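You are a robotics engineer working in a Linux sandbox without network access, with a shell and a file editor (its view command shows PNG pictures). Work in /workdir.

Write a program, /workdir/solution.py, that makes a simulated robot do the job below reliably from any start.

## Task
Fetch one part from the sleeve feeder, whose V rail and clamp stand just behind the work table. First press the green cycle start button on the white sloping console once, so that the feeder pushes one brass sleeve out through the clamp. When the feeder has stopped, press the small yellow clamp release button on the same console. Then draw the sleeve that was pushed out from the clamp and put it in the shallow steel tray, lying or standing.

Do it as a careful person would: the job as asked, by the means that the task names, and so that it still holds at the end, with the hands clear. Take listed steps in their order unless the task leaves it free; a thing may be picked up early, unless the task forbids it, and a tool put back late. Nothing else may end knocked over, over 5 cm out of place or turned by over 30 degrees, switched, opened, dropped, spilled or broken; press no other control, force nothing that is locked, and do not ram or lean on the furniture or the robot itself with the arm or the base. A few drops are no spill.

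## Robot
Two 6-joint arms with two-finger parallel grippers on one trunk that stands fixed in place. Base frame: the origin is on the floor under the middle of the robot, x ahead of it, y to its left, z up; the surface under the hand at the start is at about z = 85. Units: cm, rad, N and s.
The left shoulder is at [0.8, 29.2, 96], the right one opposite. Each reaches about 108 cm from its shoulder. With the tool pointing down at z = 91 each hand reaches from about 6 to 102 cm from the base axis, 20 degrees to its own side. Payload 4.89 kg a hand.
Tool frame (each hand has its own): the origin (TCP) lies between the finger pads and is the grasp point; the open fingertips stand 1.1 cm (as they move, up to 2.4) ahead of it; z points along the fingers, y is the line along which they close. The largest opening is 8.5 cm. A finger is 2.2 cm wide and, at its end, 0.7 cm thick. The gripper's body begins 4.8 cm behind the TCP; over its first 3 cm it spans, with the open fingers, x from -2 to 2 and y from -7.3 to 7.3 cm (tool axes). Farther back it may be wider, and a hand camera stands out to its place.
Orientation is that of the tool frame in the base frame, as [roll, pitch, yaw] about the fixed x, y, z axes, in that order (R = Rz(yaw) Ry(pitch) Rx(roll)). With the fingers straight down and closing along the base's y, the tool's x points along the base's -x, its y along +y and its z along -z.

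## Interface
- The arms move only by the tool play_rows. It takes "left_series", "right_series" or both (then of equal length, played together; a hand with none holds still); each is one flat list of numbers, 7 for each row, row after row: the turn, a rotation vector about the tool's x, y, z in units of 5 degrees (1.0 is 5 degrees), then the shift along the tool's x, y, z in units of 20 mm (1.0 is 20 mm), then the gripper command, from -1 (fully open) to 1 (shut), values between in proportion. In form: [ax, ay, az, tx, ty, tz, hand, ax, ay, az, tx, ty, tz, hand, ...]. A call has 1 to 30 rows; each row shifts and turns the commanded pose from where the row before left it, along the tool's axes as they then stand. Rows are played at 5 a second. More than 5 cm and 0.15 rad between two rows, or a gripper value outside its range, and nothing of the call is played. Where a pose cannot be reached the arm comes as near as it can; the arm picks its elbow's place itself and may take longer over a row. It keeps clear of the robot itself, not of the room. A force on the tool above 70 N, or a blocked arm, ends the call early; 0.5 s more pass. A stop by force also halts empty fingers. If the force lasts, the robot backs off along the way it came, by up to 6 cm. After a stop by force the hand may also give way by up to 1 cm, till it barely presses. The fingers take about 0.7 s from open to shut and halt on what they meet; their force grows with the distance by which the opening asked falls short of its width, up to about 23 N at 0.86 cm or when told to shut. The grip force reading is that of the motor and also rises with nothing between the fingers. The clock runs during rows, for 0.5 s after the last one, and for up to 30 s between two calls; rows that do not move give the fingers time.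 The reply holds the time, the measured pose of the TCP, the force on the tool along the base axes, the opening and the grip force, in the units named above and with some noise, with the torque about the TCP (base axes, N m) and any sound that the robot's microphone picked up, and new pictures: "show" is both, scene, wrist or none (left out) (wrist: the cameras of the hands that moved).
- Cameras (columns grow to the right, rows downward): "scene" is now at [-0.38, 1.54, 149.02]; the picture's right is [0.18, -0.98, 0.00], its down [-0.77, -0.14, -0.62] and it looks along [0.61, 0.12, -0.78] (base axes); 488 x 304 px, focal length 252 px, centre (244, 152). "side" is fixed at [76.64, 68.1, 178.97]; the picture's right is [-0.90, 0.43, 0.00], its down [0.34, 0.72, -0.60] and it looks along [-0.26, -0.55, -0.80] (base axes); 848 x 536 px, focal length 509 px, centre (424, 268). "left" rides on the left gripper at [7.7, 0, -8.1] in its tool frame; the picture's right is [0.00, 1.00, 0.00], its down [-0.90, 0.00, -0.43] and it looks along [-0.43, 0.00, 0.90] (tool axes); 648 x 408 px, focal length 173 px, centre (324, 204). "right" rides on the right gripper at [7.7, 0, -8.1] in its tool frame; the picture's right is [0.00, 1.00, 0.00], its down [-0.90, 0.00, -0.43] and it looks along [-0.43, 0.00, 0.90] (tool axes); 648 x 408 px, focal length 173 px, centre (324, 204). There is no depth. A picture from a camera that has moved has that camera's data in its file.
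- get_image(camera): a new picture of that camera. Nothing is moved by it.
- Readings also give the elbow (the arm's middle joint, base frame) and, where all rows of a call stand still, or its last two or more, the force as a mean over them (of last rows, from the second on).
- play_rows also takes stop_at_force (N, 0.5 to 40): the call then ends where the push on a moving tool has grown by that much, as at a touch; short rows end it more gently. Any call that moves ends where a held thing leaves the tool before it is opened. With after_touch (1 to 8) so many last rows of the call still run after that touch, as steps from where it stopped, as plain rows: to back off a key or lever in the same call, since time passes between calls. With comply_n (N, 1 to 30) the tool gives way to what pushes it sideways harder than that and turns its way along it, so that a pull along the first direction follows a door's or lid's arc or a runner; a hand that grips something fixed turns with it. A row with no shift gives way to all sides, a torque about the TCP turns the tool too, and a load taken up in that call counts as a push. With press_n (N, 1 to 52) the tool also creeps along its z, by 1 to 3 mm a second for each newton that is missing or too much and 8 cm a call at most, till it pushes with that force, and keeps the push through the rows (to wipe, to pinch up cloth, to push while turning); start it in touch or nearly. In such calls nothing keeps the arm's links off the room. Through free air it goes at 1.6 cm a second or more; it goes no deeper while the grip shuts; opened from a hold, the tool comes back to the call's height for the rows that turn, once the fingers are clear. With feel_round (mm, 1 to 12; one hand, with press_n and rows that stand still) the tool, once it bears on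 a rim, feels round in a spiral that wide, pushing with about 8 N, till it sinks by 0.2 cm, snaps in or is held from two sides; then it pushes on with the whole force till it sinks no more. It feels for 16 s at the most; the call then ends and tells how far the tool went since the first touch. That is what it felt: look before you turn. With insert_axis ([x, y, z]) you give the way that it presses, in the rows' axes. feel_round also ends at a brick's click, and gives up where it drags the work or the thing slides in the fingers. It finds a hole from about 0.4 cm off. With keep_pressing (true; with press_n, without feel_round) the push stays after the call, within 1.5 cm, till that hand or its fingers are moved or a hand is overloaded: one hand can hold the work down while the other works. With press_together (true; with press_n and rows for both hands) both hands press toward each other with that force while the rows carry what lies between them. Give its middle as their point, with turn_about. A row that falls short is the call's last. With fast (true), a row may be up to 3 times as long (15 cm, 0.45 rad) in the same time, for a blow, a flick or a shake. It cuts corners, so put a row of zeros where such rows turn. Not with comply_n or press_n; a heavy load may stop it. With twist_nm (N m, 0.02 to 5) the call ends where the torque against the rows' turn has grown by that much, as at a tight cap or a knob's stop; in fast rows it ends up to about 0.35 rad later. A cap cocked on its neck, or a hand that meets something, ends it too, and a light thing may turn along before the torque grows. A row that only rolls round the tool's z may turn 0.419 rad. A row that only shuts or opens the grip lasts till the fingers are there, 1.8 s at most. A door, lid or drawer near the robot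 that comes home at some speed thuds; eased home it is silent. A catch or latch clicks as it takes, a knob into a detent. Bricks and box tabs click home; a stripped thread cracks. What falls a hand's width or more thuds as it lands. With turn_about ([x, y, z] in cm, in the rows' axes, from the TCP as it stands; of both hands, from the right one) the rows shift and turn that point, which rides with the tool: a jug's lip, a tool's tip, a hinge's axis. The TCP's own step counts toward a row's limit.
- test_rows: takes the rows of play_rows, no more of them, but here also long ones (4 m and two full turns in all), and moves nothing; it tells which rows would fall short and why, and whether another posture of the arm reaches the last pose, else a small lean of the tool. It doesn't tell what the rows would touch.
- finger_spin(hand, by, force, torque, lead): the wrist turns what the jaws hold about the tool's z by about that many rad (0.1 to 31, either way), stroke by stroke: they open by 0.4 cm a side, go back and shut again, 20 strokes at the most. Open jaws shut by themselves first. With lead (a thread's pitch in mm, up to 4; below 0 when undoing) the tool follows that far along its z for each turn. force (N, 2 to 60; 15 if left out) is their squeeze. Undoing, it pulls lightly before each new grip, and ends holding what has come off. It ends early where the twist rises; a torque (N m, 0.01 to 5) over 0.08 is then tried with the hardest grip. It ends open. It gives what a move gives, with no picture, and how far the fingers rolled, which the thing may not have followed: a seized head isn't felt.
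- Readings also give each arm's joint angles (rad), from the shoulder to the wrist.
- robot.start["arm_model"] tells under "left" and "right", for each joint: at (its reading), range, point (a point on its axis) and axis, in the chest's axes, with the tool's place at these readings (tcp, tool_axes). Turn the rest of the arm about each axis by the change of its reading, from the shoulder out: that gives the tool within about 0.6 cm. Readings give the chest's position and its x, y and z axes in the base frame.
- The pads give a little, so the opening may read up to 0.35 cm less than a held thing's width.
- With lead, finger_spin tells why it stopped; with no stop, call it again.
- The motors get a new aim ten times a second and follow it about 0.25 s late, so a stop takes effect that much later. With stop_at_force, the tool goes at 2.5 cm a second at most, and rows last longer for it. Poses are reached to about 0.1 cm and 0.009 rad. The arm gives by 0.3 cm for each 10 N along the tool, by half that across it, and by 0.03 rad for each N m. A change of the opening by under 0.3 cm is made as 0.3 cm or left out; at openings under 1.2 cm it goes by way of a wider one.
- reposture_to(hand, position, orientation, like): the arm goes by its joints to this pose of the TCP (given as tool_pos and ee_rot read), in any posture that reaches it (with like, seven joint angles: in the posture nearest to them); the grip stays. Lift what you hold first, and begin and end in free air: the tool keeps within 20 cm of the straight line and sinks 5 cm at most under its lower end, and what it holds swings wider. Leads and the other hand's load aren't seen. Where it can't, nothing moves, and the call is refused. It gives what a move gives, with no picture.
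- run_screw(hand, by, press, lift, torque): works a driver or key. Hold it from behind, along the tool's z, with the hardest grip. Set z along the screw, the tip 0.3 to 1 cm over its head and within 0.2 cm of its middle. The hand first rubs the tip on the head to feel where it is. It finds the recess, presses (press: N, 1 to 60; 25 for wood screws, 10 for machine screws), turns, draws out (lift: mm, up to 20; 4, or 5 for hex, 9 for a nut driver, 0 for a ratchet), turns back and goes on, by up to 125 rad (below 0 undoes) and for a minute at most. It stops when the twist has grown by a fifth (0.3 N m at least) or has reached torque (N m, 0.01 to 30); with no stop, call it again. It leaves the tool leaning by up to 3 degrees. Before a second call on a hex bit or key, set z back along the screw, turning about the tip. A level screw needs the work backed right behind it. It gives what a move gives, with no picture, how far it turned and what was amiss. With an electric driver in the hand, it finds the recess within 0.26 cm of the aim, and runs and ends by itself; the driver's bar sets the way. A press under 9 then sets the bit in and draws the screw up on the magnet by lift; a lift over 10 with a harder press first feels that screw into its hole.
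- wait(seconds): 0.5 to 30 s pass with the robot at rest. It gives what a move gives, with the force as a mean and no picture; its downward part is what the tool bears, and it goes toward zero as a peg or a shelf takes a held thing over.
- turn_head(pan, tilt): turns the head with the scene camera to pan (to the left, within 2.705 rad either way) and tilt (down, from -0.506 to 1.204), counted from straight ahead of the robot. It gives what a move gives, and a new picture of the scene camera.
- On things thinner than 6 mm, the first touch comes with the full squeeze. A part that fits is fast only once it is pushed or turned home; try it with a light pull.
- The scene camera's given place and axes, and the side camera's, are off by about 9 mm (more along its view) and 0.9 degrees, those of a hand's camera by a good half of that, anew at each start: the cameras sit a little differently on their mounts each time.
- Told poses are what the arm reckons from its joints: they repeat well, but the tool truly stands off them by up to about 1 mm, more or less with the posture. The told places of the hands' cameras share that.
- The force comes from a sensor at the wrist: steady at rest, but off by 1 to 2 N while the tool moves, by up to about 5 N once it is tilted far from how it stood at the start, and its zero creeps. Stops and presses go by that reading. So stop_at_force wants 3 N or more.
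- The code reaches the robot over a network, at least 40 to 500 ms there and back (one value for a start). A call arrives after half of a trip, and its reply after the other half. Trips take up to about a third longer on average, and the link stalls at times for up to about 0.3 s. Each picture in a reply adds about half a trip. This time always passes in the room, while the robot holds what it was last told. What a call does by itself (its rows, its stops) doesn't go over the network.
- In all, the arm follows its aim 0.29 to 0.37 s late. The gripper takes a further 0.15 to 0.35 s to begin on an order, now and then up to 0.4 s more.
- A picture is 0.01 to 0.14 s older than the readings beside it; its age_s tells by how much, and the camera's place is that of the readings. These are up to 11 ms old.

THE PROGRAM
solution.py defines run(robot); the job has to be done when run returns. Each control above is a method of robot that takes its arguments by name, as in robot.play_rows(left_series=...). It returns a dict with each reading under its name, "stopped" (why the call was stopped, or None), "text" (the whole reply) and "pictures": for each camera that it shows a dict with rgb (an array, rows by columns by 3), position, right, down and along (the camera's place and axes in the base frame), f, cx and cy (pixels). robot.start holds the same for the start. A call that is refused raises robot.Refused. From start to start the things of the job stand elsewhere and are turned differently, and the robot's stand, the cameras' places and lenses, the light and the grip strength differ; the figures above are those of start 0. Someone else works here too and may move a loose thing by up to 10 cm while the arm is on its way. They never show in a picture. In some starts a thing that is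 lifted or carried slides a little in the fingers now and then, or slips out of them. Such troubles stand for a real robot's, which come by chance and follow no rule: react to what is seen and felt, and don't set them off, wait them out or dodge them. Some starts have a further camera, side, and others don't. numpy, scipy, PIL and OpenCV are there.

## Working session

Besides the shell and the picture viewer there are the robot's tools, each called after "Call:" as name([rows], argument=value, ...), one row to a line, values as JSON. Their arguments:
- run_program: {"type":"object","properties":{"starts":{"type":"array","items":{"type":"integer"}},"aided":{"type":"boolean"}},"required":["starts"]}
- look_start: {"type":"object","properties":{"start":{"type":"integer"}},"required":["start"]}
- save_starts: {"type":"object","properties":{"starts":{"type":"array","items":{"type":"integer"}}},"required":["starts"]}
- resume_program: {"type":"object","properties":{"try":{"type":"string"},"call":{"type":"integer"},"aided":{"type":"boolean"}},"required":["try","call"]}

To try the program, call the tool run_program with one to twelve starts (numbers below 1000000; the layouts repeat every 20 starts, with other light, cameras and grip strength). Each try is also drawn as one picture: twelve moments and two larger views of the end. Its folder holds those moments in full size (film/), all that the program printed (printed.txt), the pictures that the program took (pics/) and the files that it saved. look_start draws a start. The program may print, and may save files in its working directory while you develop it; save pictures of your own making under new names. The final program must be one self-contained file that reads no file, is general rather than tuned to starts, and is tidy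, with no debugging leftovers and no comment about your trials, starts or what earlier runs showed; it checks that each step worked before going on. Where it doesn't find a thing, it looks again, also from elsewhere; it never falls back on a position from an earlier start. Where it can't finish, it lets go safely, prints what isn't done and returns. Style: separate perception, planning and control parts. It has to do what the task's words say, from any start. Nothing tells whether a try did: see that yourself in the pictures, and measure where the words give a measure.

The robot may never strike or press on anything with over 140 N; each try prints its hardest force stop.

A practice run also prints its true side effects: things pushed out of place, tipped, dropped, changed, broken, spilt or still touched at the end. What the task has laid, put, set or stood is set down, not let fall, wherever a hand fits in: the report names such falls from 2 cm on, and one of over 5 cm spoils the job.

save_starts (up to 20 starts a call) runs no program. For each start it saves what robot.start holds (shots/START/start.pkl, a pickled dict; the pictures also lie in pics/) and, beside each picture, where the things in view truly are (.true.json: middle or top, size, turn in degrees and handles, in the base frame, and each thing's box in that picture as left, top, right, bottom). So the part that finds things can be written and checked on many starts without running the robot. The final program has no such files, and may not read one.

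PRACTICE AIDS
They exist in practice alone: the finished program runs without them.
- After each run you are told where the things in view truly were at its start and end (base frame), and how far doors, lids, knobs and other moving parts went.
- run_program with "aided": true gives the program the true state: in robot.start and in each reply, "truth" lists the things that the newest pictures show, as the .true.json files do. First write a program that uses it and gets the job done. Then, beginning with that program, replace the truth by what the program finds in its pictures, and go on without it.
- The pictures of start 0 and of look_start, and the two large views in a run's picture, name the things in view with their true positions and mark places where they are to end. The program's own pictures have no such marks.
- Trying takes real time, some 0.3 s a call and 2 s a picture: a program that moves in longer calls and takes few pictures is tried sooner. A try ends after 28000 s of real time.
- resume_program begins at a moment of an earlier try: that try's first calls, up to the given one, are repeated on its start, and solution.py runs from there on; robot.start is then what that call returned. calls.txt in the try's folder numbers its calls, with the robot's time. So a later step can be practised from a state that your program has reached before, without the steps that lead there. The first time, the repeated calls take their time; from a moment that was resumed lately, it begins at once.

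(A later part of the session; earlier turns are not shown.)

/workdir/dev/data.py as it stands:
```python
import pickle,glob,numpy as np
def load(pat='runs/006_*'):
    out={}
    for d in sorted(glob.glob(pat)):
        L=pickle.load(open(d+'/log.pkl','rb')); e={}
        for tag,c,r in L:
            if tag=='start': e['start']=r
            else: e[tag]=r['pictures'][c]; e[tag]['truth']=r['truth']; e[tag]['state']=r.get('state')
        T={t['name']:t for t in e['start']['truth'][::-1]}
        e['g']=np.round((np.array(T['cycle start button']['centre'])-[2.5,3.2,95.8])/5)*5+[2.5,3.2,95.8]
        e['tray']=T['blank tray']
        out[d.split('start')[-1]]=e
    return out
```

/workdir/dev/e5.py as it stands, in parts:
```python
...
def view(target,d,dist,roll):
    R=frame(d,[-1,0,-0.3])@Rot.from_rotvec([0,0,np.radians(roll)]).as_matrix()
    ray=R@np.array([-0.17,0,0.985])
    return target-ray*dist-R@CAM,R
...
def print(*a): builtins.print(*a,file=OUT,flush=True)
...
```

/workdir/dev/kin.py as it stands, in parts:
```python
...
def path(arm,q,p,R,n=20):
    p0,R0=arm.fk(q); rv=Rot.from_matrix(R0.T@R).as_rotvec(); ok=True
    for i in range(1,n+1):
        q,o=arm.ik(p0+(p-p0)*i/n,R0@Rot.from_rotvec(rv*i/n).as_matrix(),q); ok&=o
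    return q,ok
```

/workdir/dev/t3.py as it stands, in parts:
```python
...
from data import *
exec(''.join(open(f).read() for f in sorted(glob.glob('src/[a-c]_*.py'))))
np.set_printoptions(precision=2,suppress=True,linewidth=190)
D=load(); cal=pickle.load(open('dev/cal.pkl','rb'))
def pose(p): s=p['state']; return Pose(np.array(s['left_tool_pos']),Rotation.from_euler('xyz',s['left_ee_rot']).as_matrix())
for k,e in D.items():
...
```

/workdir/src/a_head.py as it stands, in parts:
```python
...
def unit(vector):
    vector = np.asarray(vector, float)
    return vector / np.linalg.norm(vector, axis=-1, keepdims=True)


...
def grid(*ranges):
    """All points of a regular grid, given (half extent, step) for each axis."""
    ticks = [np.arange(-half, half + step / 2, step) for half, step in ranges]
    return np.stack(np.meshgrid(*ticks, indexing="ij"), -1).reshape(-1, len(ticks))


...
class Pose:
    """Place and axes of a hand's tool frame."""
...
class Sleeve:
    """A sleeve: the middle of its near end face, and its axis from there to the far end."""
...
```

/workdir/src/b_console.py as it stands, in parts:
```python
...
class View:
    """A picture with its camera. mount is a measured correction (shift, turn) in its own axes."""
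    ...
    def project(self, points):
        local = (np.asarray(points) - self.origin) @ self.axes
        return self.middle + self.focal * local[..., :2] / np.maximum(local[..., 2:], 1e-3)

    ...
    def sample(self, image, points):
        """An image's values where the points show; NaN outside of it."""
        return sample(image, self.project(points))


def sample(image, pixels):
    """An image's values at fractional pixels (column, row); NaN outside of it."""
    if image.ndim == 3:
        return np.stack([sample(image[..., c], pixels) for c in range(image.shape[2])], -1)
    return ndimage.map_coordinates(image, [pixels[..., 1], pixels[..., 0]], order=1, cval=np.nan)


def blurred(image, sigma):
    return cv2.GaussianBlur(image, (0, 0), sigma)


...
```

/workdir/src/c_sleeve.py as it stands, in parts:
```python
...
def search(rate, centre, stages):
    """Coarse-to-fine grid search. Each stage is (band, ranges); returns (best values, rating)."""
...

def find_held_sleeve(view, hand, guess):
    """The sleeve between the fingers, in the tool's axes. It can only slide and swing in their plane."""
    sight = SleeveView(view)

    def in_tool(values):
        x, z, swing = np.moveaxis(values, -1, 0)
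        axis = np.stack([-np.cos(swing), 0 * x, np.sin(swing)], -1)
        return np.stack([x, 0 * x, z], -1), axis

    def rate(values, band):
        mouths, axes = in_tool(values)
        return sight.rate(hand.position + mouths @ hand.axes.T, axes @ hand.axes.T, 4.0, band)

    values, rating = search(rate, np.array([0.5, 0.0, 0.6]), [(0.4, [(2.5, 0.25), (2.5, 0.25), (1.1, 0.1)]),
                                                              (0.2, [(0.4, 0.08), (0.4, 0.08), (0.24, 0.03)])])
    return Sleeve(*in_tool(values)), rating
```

View /workdir/dev/s.png

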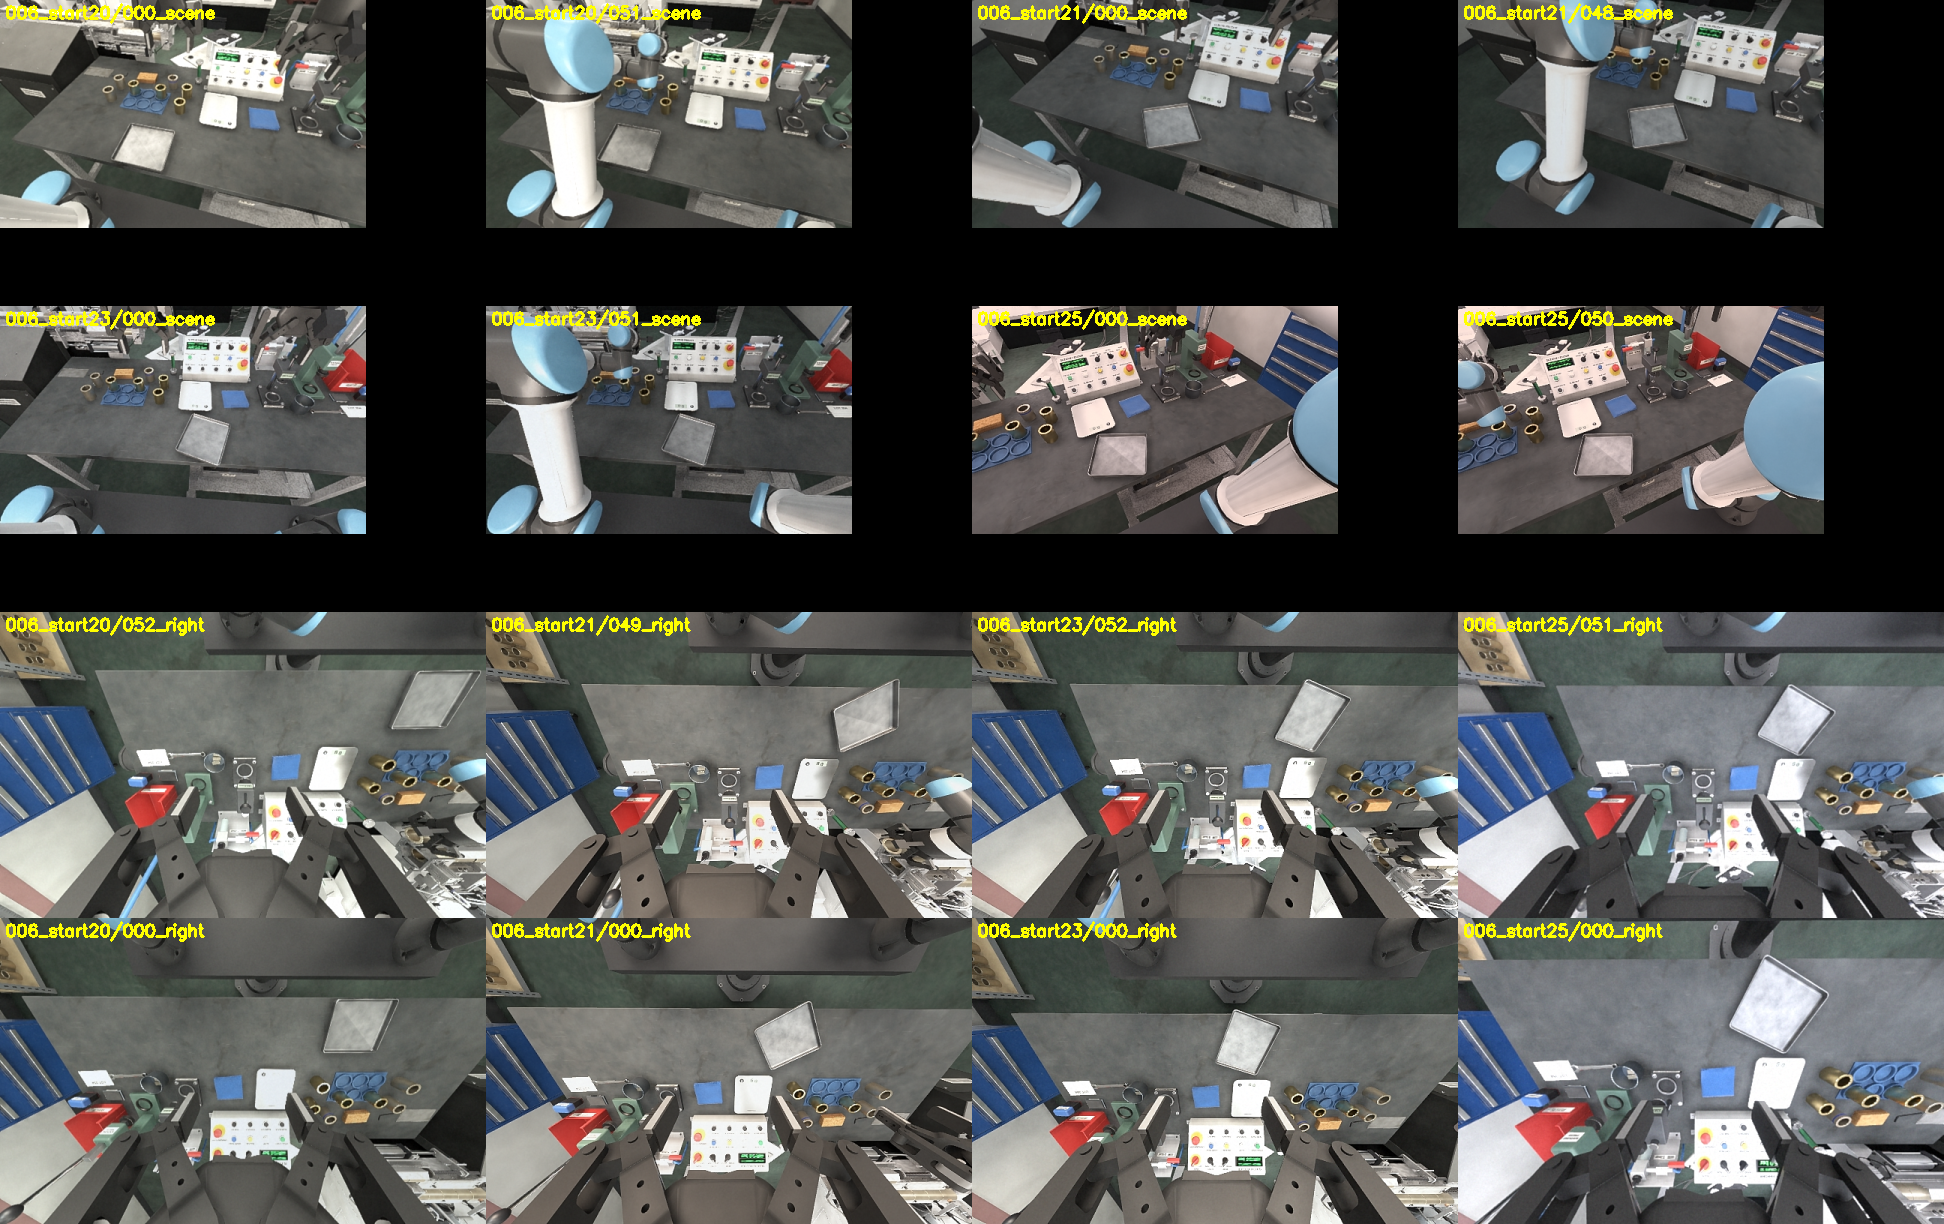

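```bash
cd /workdir && cat > dev/t4.py <<'EOF'
import sys,time; sys.path.insert(0,'dev')
from data import *
exec(''.join(open(f).read() for f in sorted(glob.glob('src/[a-c]_*.py'))))
D=load(); cal=pickle.load(open('dev/cal.pkl','rb'))
def pose(p): s=p['state']; return Pose(np.array(s['left_tool_pos']),Rotation.from_euler('xyz',s['left_ee_rot']).as_matrix())
rows=[]
for k in ('21','23','25','26','27','28','29','31'):
    e=D[k]; row=[]
    for tag in('d6','back','mid','hover','low','touch'):
        v=View(e[tag],cal[k][2]); h=pose(e[tag]); s,r=find_held_sleeve(v,h,None)
        im=cv2.resize(e[tag]['rgb'][190:350,244:404,::-1],None,fx=1.6,fy=1.6,interpolation=cv2.INTER_CUBIC)
        a=np.linspace(0,2*np.pi,24)[:,None]; u=np.array([0,1.,0]); w=np.cross(s.axis,u)
        for R in(SLEEVE_RADIUS,BORE_RADIUS):
            for p in (v.project(h.position+(s.mouth+R*(np.cos(a)*u+np.sin(a)*w))@h.axes.T)+.5-[244,190])*1.6: cv2.circle(im,tuple(int(x) for x in p),1,(0,0,255),-1)
        cv2.putText(im,'%s %s a=%.0f r=%.2f'%(k,tag,np.degrees(np.arcsin(s.axis[2])),r),(3,14),0,.45,(0,255,255),1)
        row.append(im)
    rows.append(np.hstack(row))
cv2.imwrite('dev/s.png',np.vstack(rows))
EOF
python dev/t4.py
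```

```text
(no output)
```

View /workdir/dev/s.png

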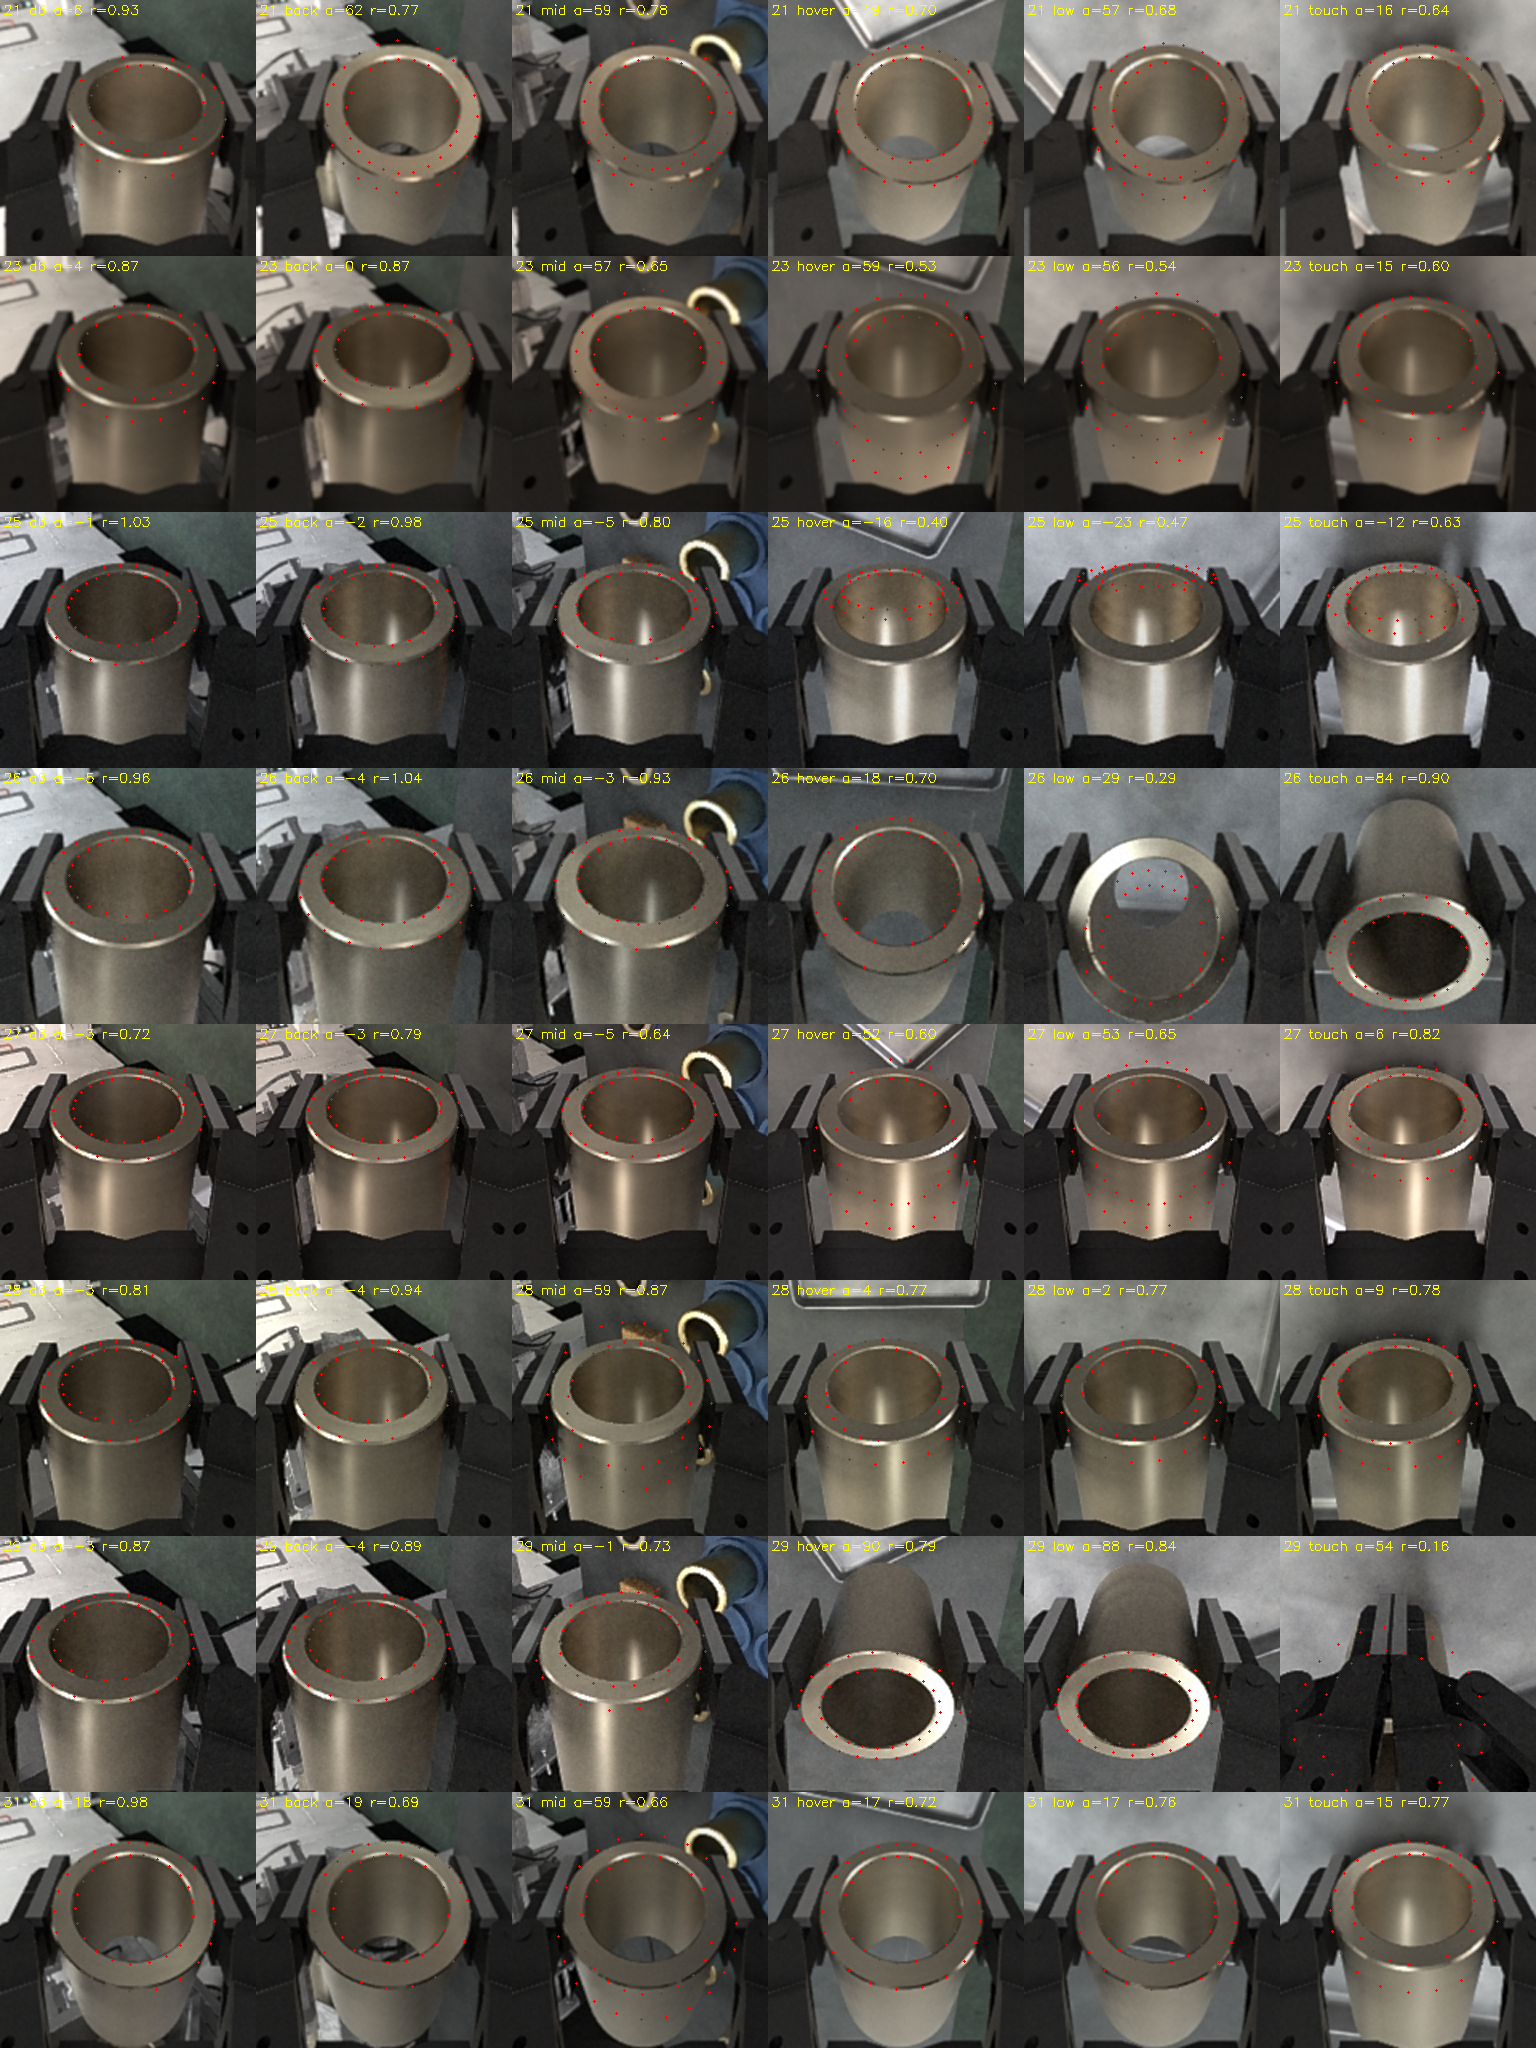

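```bash
cd /workdir && python - <<'EOF'
s=open('src/c_sleeve.py').read()
i=s.index('def find_held_sleeve')
s=s[:i]+'''def edge_directions(rgb, spread):
    """Map of the edges' doubled normal directions, as vectors up to 1 long for a clear edge."""
    shade = np.log(blurred(rgb, 0.8) + 0.05)
    right, down = (cv2.Sobel(shade, cv2.CV_32F, *order) / 8 for order in ((1, 0), (0, 1)))
    parts = [blurred(part.mean(-1), spread) for part in (right ** 2 - down ** 2, 2 * right * down,
                                                          right ** 2 + down ** 2)]
    return np.stack(parts[:2], -1) / (parts[2][..., None] + 0.03 ** 2)


def edge_match(directions, pixels):
    """How well closed curves (..., points, 2) run along the edges of a picture, from -1 to 1."""
    right, down = np.moveaxis(unit(np.roll(pixels, 1, -2) - np.roll(pixels, -1, -2) + 1e-9), -1, 0)
    normals = np.stack([down ** 2 - right ** 2, -2 * right * down], -1)
    return np.nan_to_num(np.sum(sample(directions, pixels) * normals, -1)).mean(-1)


def find_held_sleeve(view, hand, guess):
    """The sleeve between the fingers, in the tool's axes. It can only slide and swing in their plane."""
    directions = {band: edge_directions(view.rgb, band) for band in (1.5, 0.7)}
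    angles = np.linspace(0, 2 * np.pi, 32, endpoint=False)[:, None]

    def in_tool(values):
        depth, offset, swing = np.moveaxis(values[..., None], -2, 0)
        axis = np.cos(swing) * [-1, 0, 0] + np.sin(swing) * [0, 0, 1]
        across = np.sin(swing) * [1, 0, 0] + np.cos(swing) * [0, 0, 1]
        return offset * across - depth * axis, axis, across

    def rate(values, band):
        mouths, _, across = (part[:, None] for part in in_tool(values))
        circle = np.cos(angles) * across + np.sin(angles) * [0, 1, 0]
        return np.mean([edge_match(directions[band], view.project(hand.position + (mouths + radius * circle) @ hand.axes.T))
                        for radius in (BORE_RADIUS + 0.03, SLEEVE_RADIUS - 0.05)], 0)

    values, rating = search(rate, np.array([1.0, -0.5, 0.7]), [(1.5, [(1.2, 0.2), (1.6, 0.2), (1.0, 0.08)]),
                                                               (0.7, [(0.3, 0.06), (0.3, 0.06), (0.2, 0.025)])])
    return Sleeve(*in_tool(values)[:2]), rating
'''
open('src/c_sleeve.py','w').write(s)
EOF
python dev/t3.py | tail -12; python dev/t4.py
```

```text
20 [-2.1  -0.97][-2.21 -0.5 ] a=-3 r=0.81 | [-2.22 -0.6 ][-2.21 -0.6 ] a=1 r=0.78 | [-2.21 -0.77][-2.22 -0.53] a=-0 r=0.77 | [-2.28 -0.53][-2.2  -0.02] a=9 r=0.67 | [-2.08 -0.46][-2.17 -0.23] a=7 r=0.77
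21 [-2.06 -0.85][-2.21 -0.49] a=-2 r=0.76 | [-2.18  0.04][-2.09  0.12] a=13 r=0.83 | [-2.12 -0.1 ][-2.09  0.  ] a=12 r=0.84 | [-2.15 -0.26][-2.14  0.17] a=10 r=0.75 | [-2.12 -0.06][-2.07  0.  ] a=10 r=0.71
23 [-2.23 -0.66][-2.22 -0.5 ] a=-3 r=0.80 | [-2.19 -0.54][-2.23 -0.46] a=-2 r=0.83 | [-2.23  0.01][-2.13 -0.07] a=9 r=0.82 | [-2.3  -0.33][-2.19 -0.05] a=4 r=0.64 | [-2.25 -0.02][-2.19 -0.05] a=7 r=0.73
25 [-2.24 -0.9 ][-2.27 -0.48] a=-3 r=0.84 | [-2.3  -0.98][-2.33 -0.51] a=-3 r=0.80 | [-2.34 -0.6 ][-2.23 -0.46] a=-1 r=0.79 | [-2.37 -0.63][-2.32 -0.44] a=-0 r=0.73 | [-2.35 -0.57][-2.3  -0.42] a=-0 r=0.84
26 [-2.07 -1.  ][-2.22 -0.55] a=-5 r=0.82 | [-2.28 -0.52][-2.23 -0.56] a=-1 r=0.81 | [-2.27 -0.63][-2.21 -0.61] a=-2 r=0.81 | [-2.21  0.42][-2.12  0.3 ] a=19 r=0.77 | [-1.69  1.64][-1.68  1.64] a=87 r=0.91
27 [-2.12 -0.85][-2.19 -0.53] a=-2 r=0.87 | [-2.21 -0.81][-2.19 -0.54] a=-2 r=0.83 | [-2.2  -0.68][-2.18 -0.46] a=-1 r=0.86 | [-2.18 -0.95][-2.2  -0.57] a=-3 r=0.78 | [-2.15 -0.86][-2.23 -0.46] a=-2 r=0.89
28 [-2.28 -0.96][-2.29 -0.5 ] a=-5 r=0.80 | [-2.24 -0.9 ][-2.23 -0.63] a=-3 r=0.79 | [-2.33 -0.72][-2.26 -0.5 ] a=-2 r=0.81 | [-2.41 -0.64][-2.37 -0.45] a=-2 r=0.75 | [-2.39 -0.72][-2.36 -0.44] a=-2 r=0.85
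29 [-2.13 -0.59][-2.25 -0.52] a=-2 r=0.81 | [-2.11 -0.77][-2.31 -0.48] a=-3 r=0.75 | [-2.04 -0.82][-2.2  -0.51] a=-3 r=0.85 | [-1.71  1.9 ][-1.75  1.93] a=87 r=0.91 | [-2.33  2.79][-3.96  1.51] a=89 r=0.13
31 [-2.28  0.15][-2.24  0.1 ] a=16 r=0.87 | [-2.2  -0.06][-2.22  0.11] a=15 r=0.78 | [-2.26 -0.04][-2.18  0.12] a=15 r=0.76 | [-2.25  0.04][-2.27  0.13] a=16 r=0.77 | [-2.19 -0.4 ][-2.17 -0.16] a=4 r=0.84
32 [-2.2  -0.84][-2.21 -0.46] a=-2 r=0.85 | [-2.03 -1.02][-2.24 -0.46] a=-3 r=0.70 | [-2.22 -0.74][-2.27 -0.54] a=-1 r=0.74 | [-2.32 -0.9 ][-2.29 -0.56] a=-3 r=0.74 | [-2.2 -0.8][-2.16 -0.5 ] a=-1 r=0.81
34 [-2.18 -0.92][-2.22 -0.47] a=-3 r=0.75 | [-2.31 -0.4 ][-2.28 -0.51] a=3 r=0.71 | [-2.36 -0.54][-2.25 -0.52] a=1 r=0.70 | [-2.14 -1.13][-2.18 -0.48] a=-5 r=0.68 | [-2.24 -0.86][-2.21 -0.5 ] a=-2 r=0.80
38 [-2.13 -0.65][-2.15 -0.5 ] a=-2 r=0.84 | [-2.24 -0.38][-2.15 -0.57] a=1 r=0.83 | [-2.21 -0.64][-2.16 -0.64] a=-2 r=0.81 | [-2.16 -0.95][-2.11 -0.56] a=-5 r=0.77 | [-2.27 -0.51][-2.21 -0.57] a=-0 r=0.83
```

View /workdir/dev/s.png

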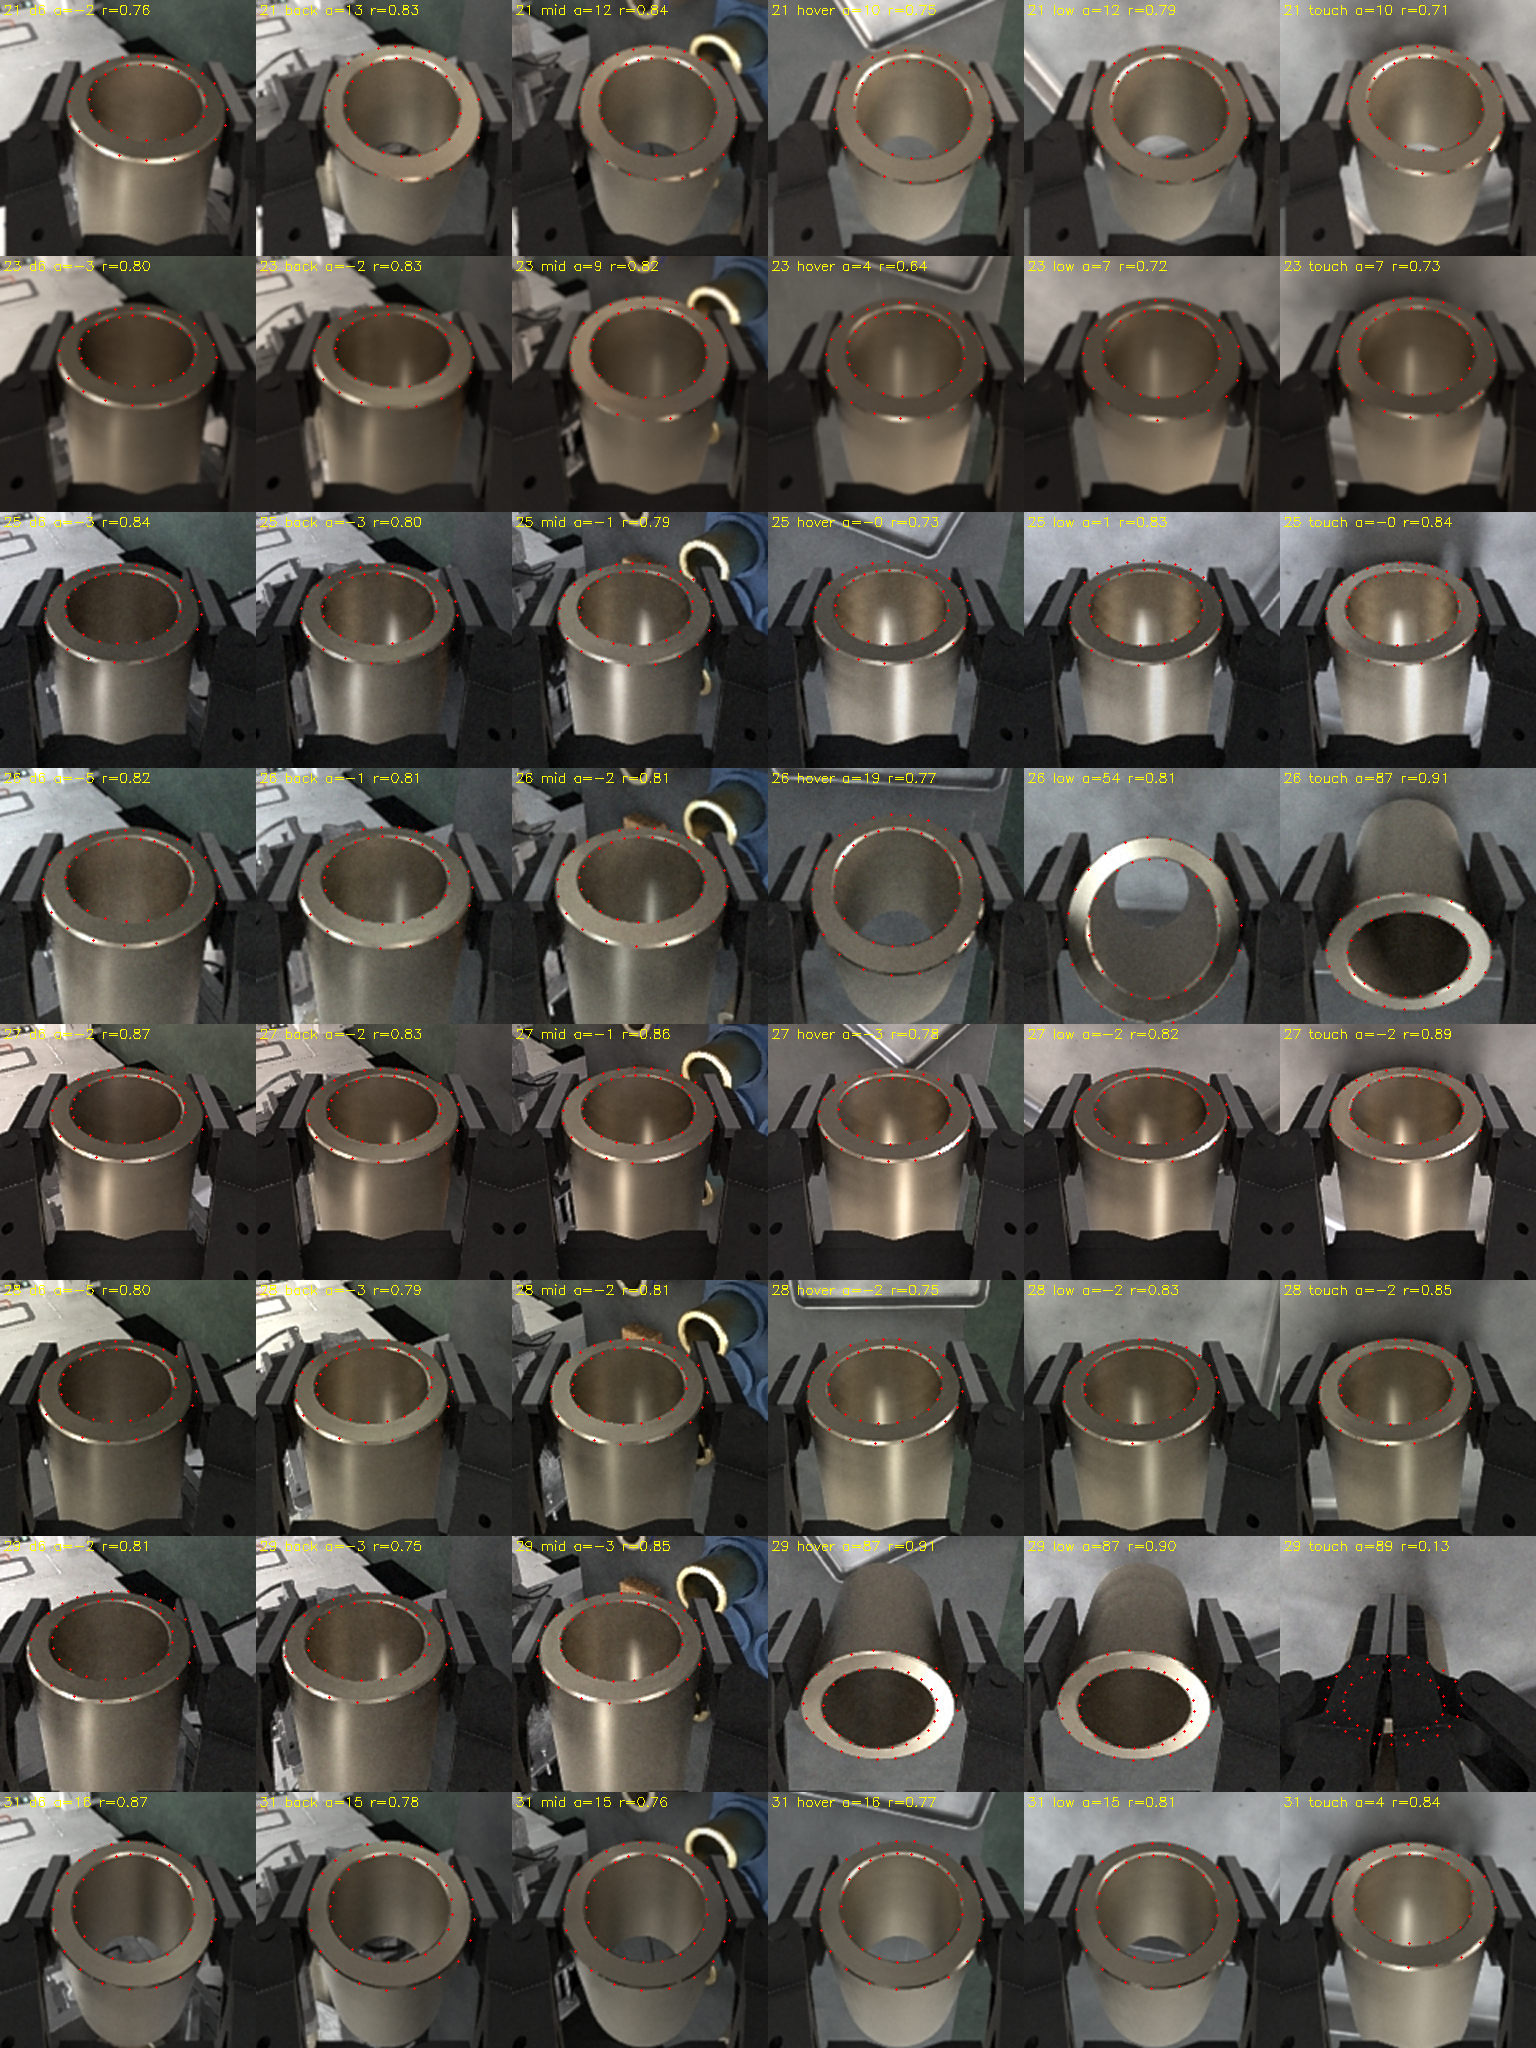

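```bash
cd /workdir && cat > dev/t5.py <<'EOF'
import sys,time; sys.path.insert(0,'dev')
from data import *
exec(''.join(open(f).read() for f in sorted(glob.glob('src/[a-c]_*.py'))))
D=load(); cal=pickle.load(open('dev/cal.pkl','rb'))
rows=[]
for k,e in D.items():
    c=np.array(e['tray']['top']); row=[]
    P=(grid((16,.2),(16,.2),(0,1))*[-1,-1,0]+[c[0],c[1],87.2]).reshape(161,161,3)
    Q=(grid((16,.2),(16,.2),(0,1))*[-1,-1,0]+[e['g'][0]-21,e['g'][1]-4.2,87.2]).reshape(161,161,3)
    for p in (e['start']['pictures']['scene'],e['start']['pictures']['right'],e['start']['pictures']['left'],e['right'],e['up']):
        v=View(p)
        for X in(P,Q): row.append(np.nan_to_num(v.sample(v.rgb,X))[...,::-1]*255)
    rows.append(np.hstack(row))
cv2.imwrite('dev/s.png',np.vstack(rows))
print(e['tray'])
EOF
python dev/t5.py
```

```text
{'name': 'blank tray', 'top': [37.1, 23.6, 85.4], 'size': [20.9, 18.4], 'yaw': 81.0}[ WARN:0@1.895] global loadsave.cpp:1063 imwrite_ Unsupported depth image for selected encoder is fallbacked to CV_8U.
```

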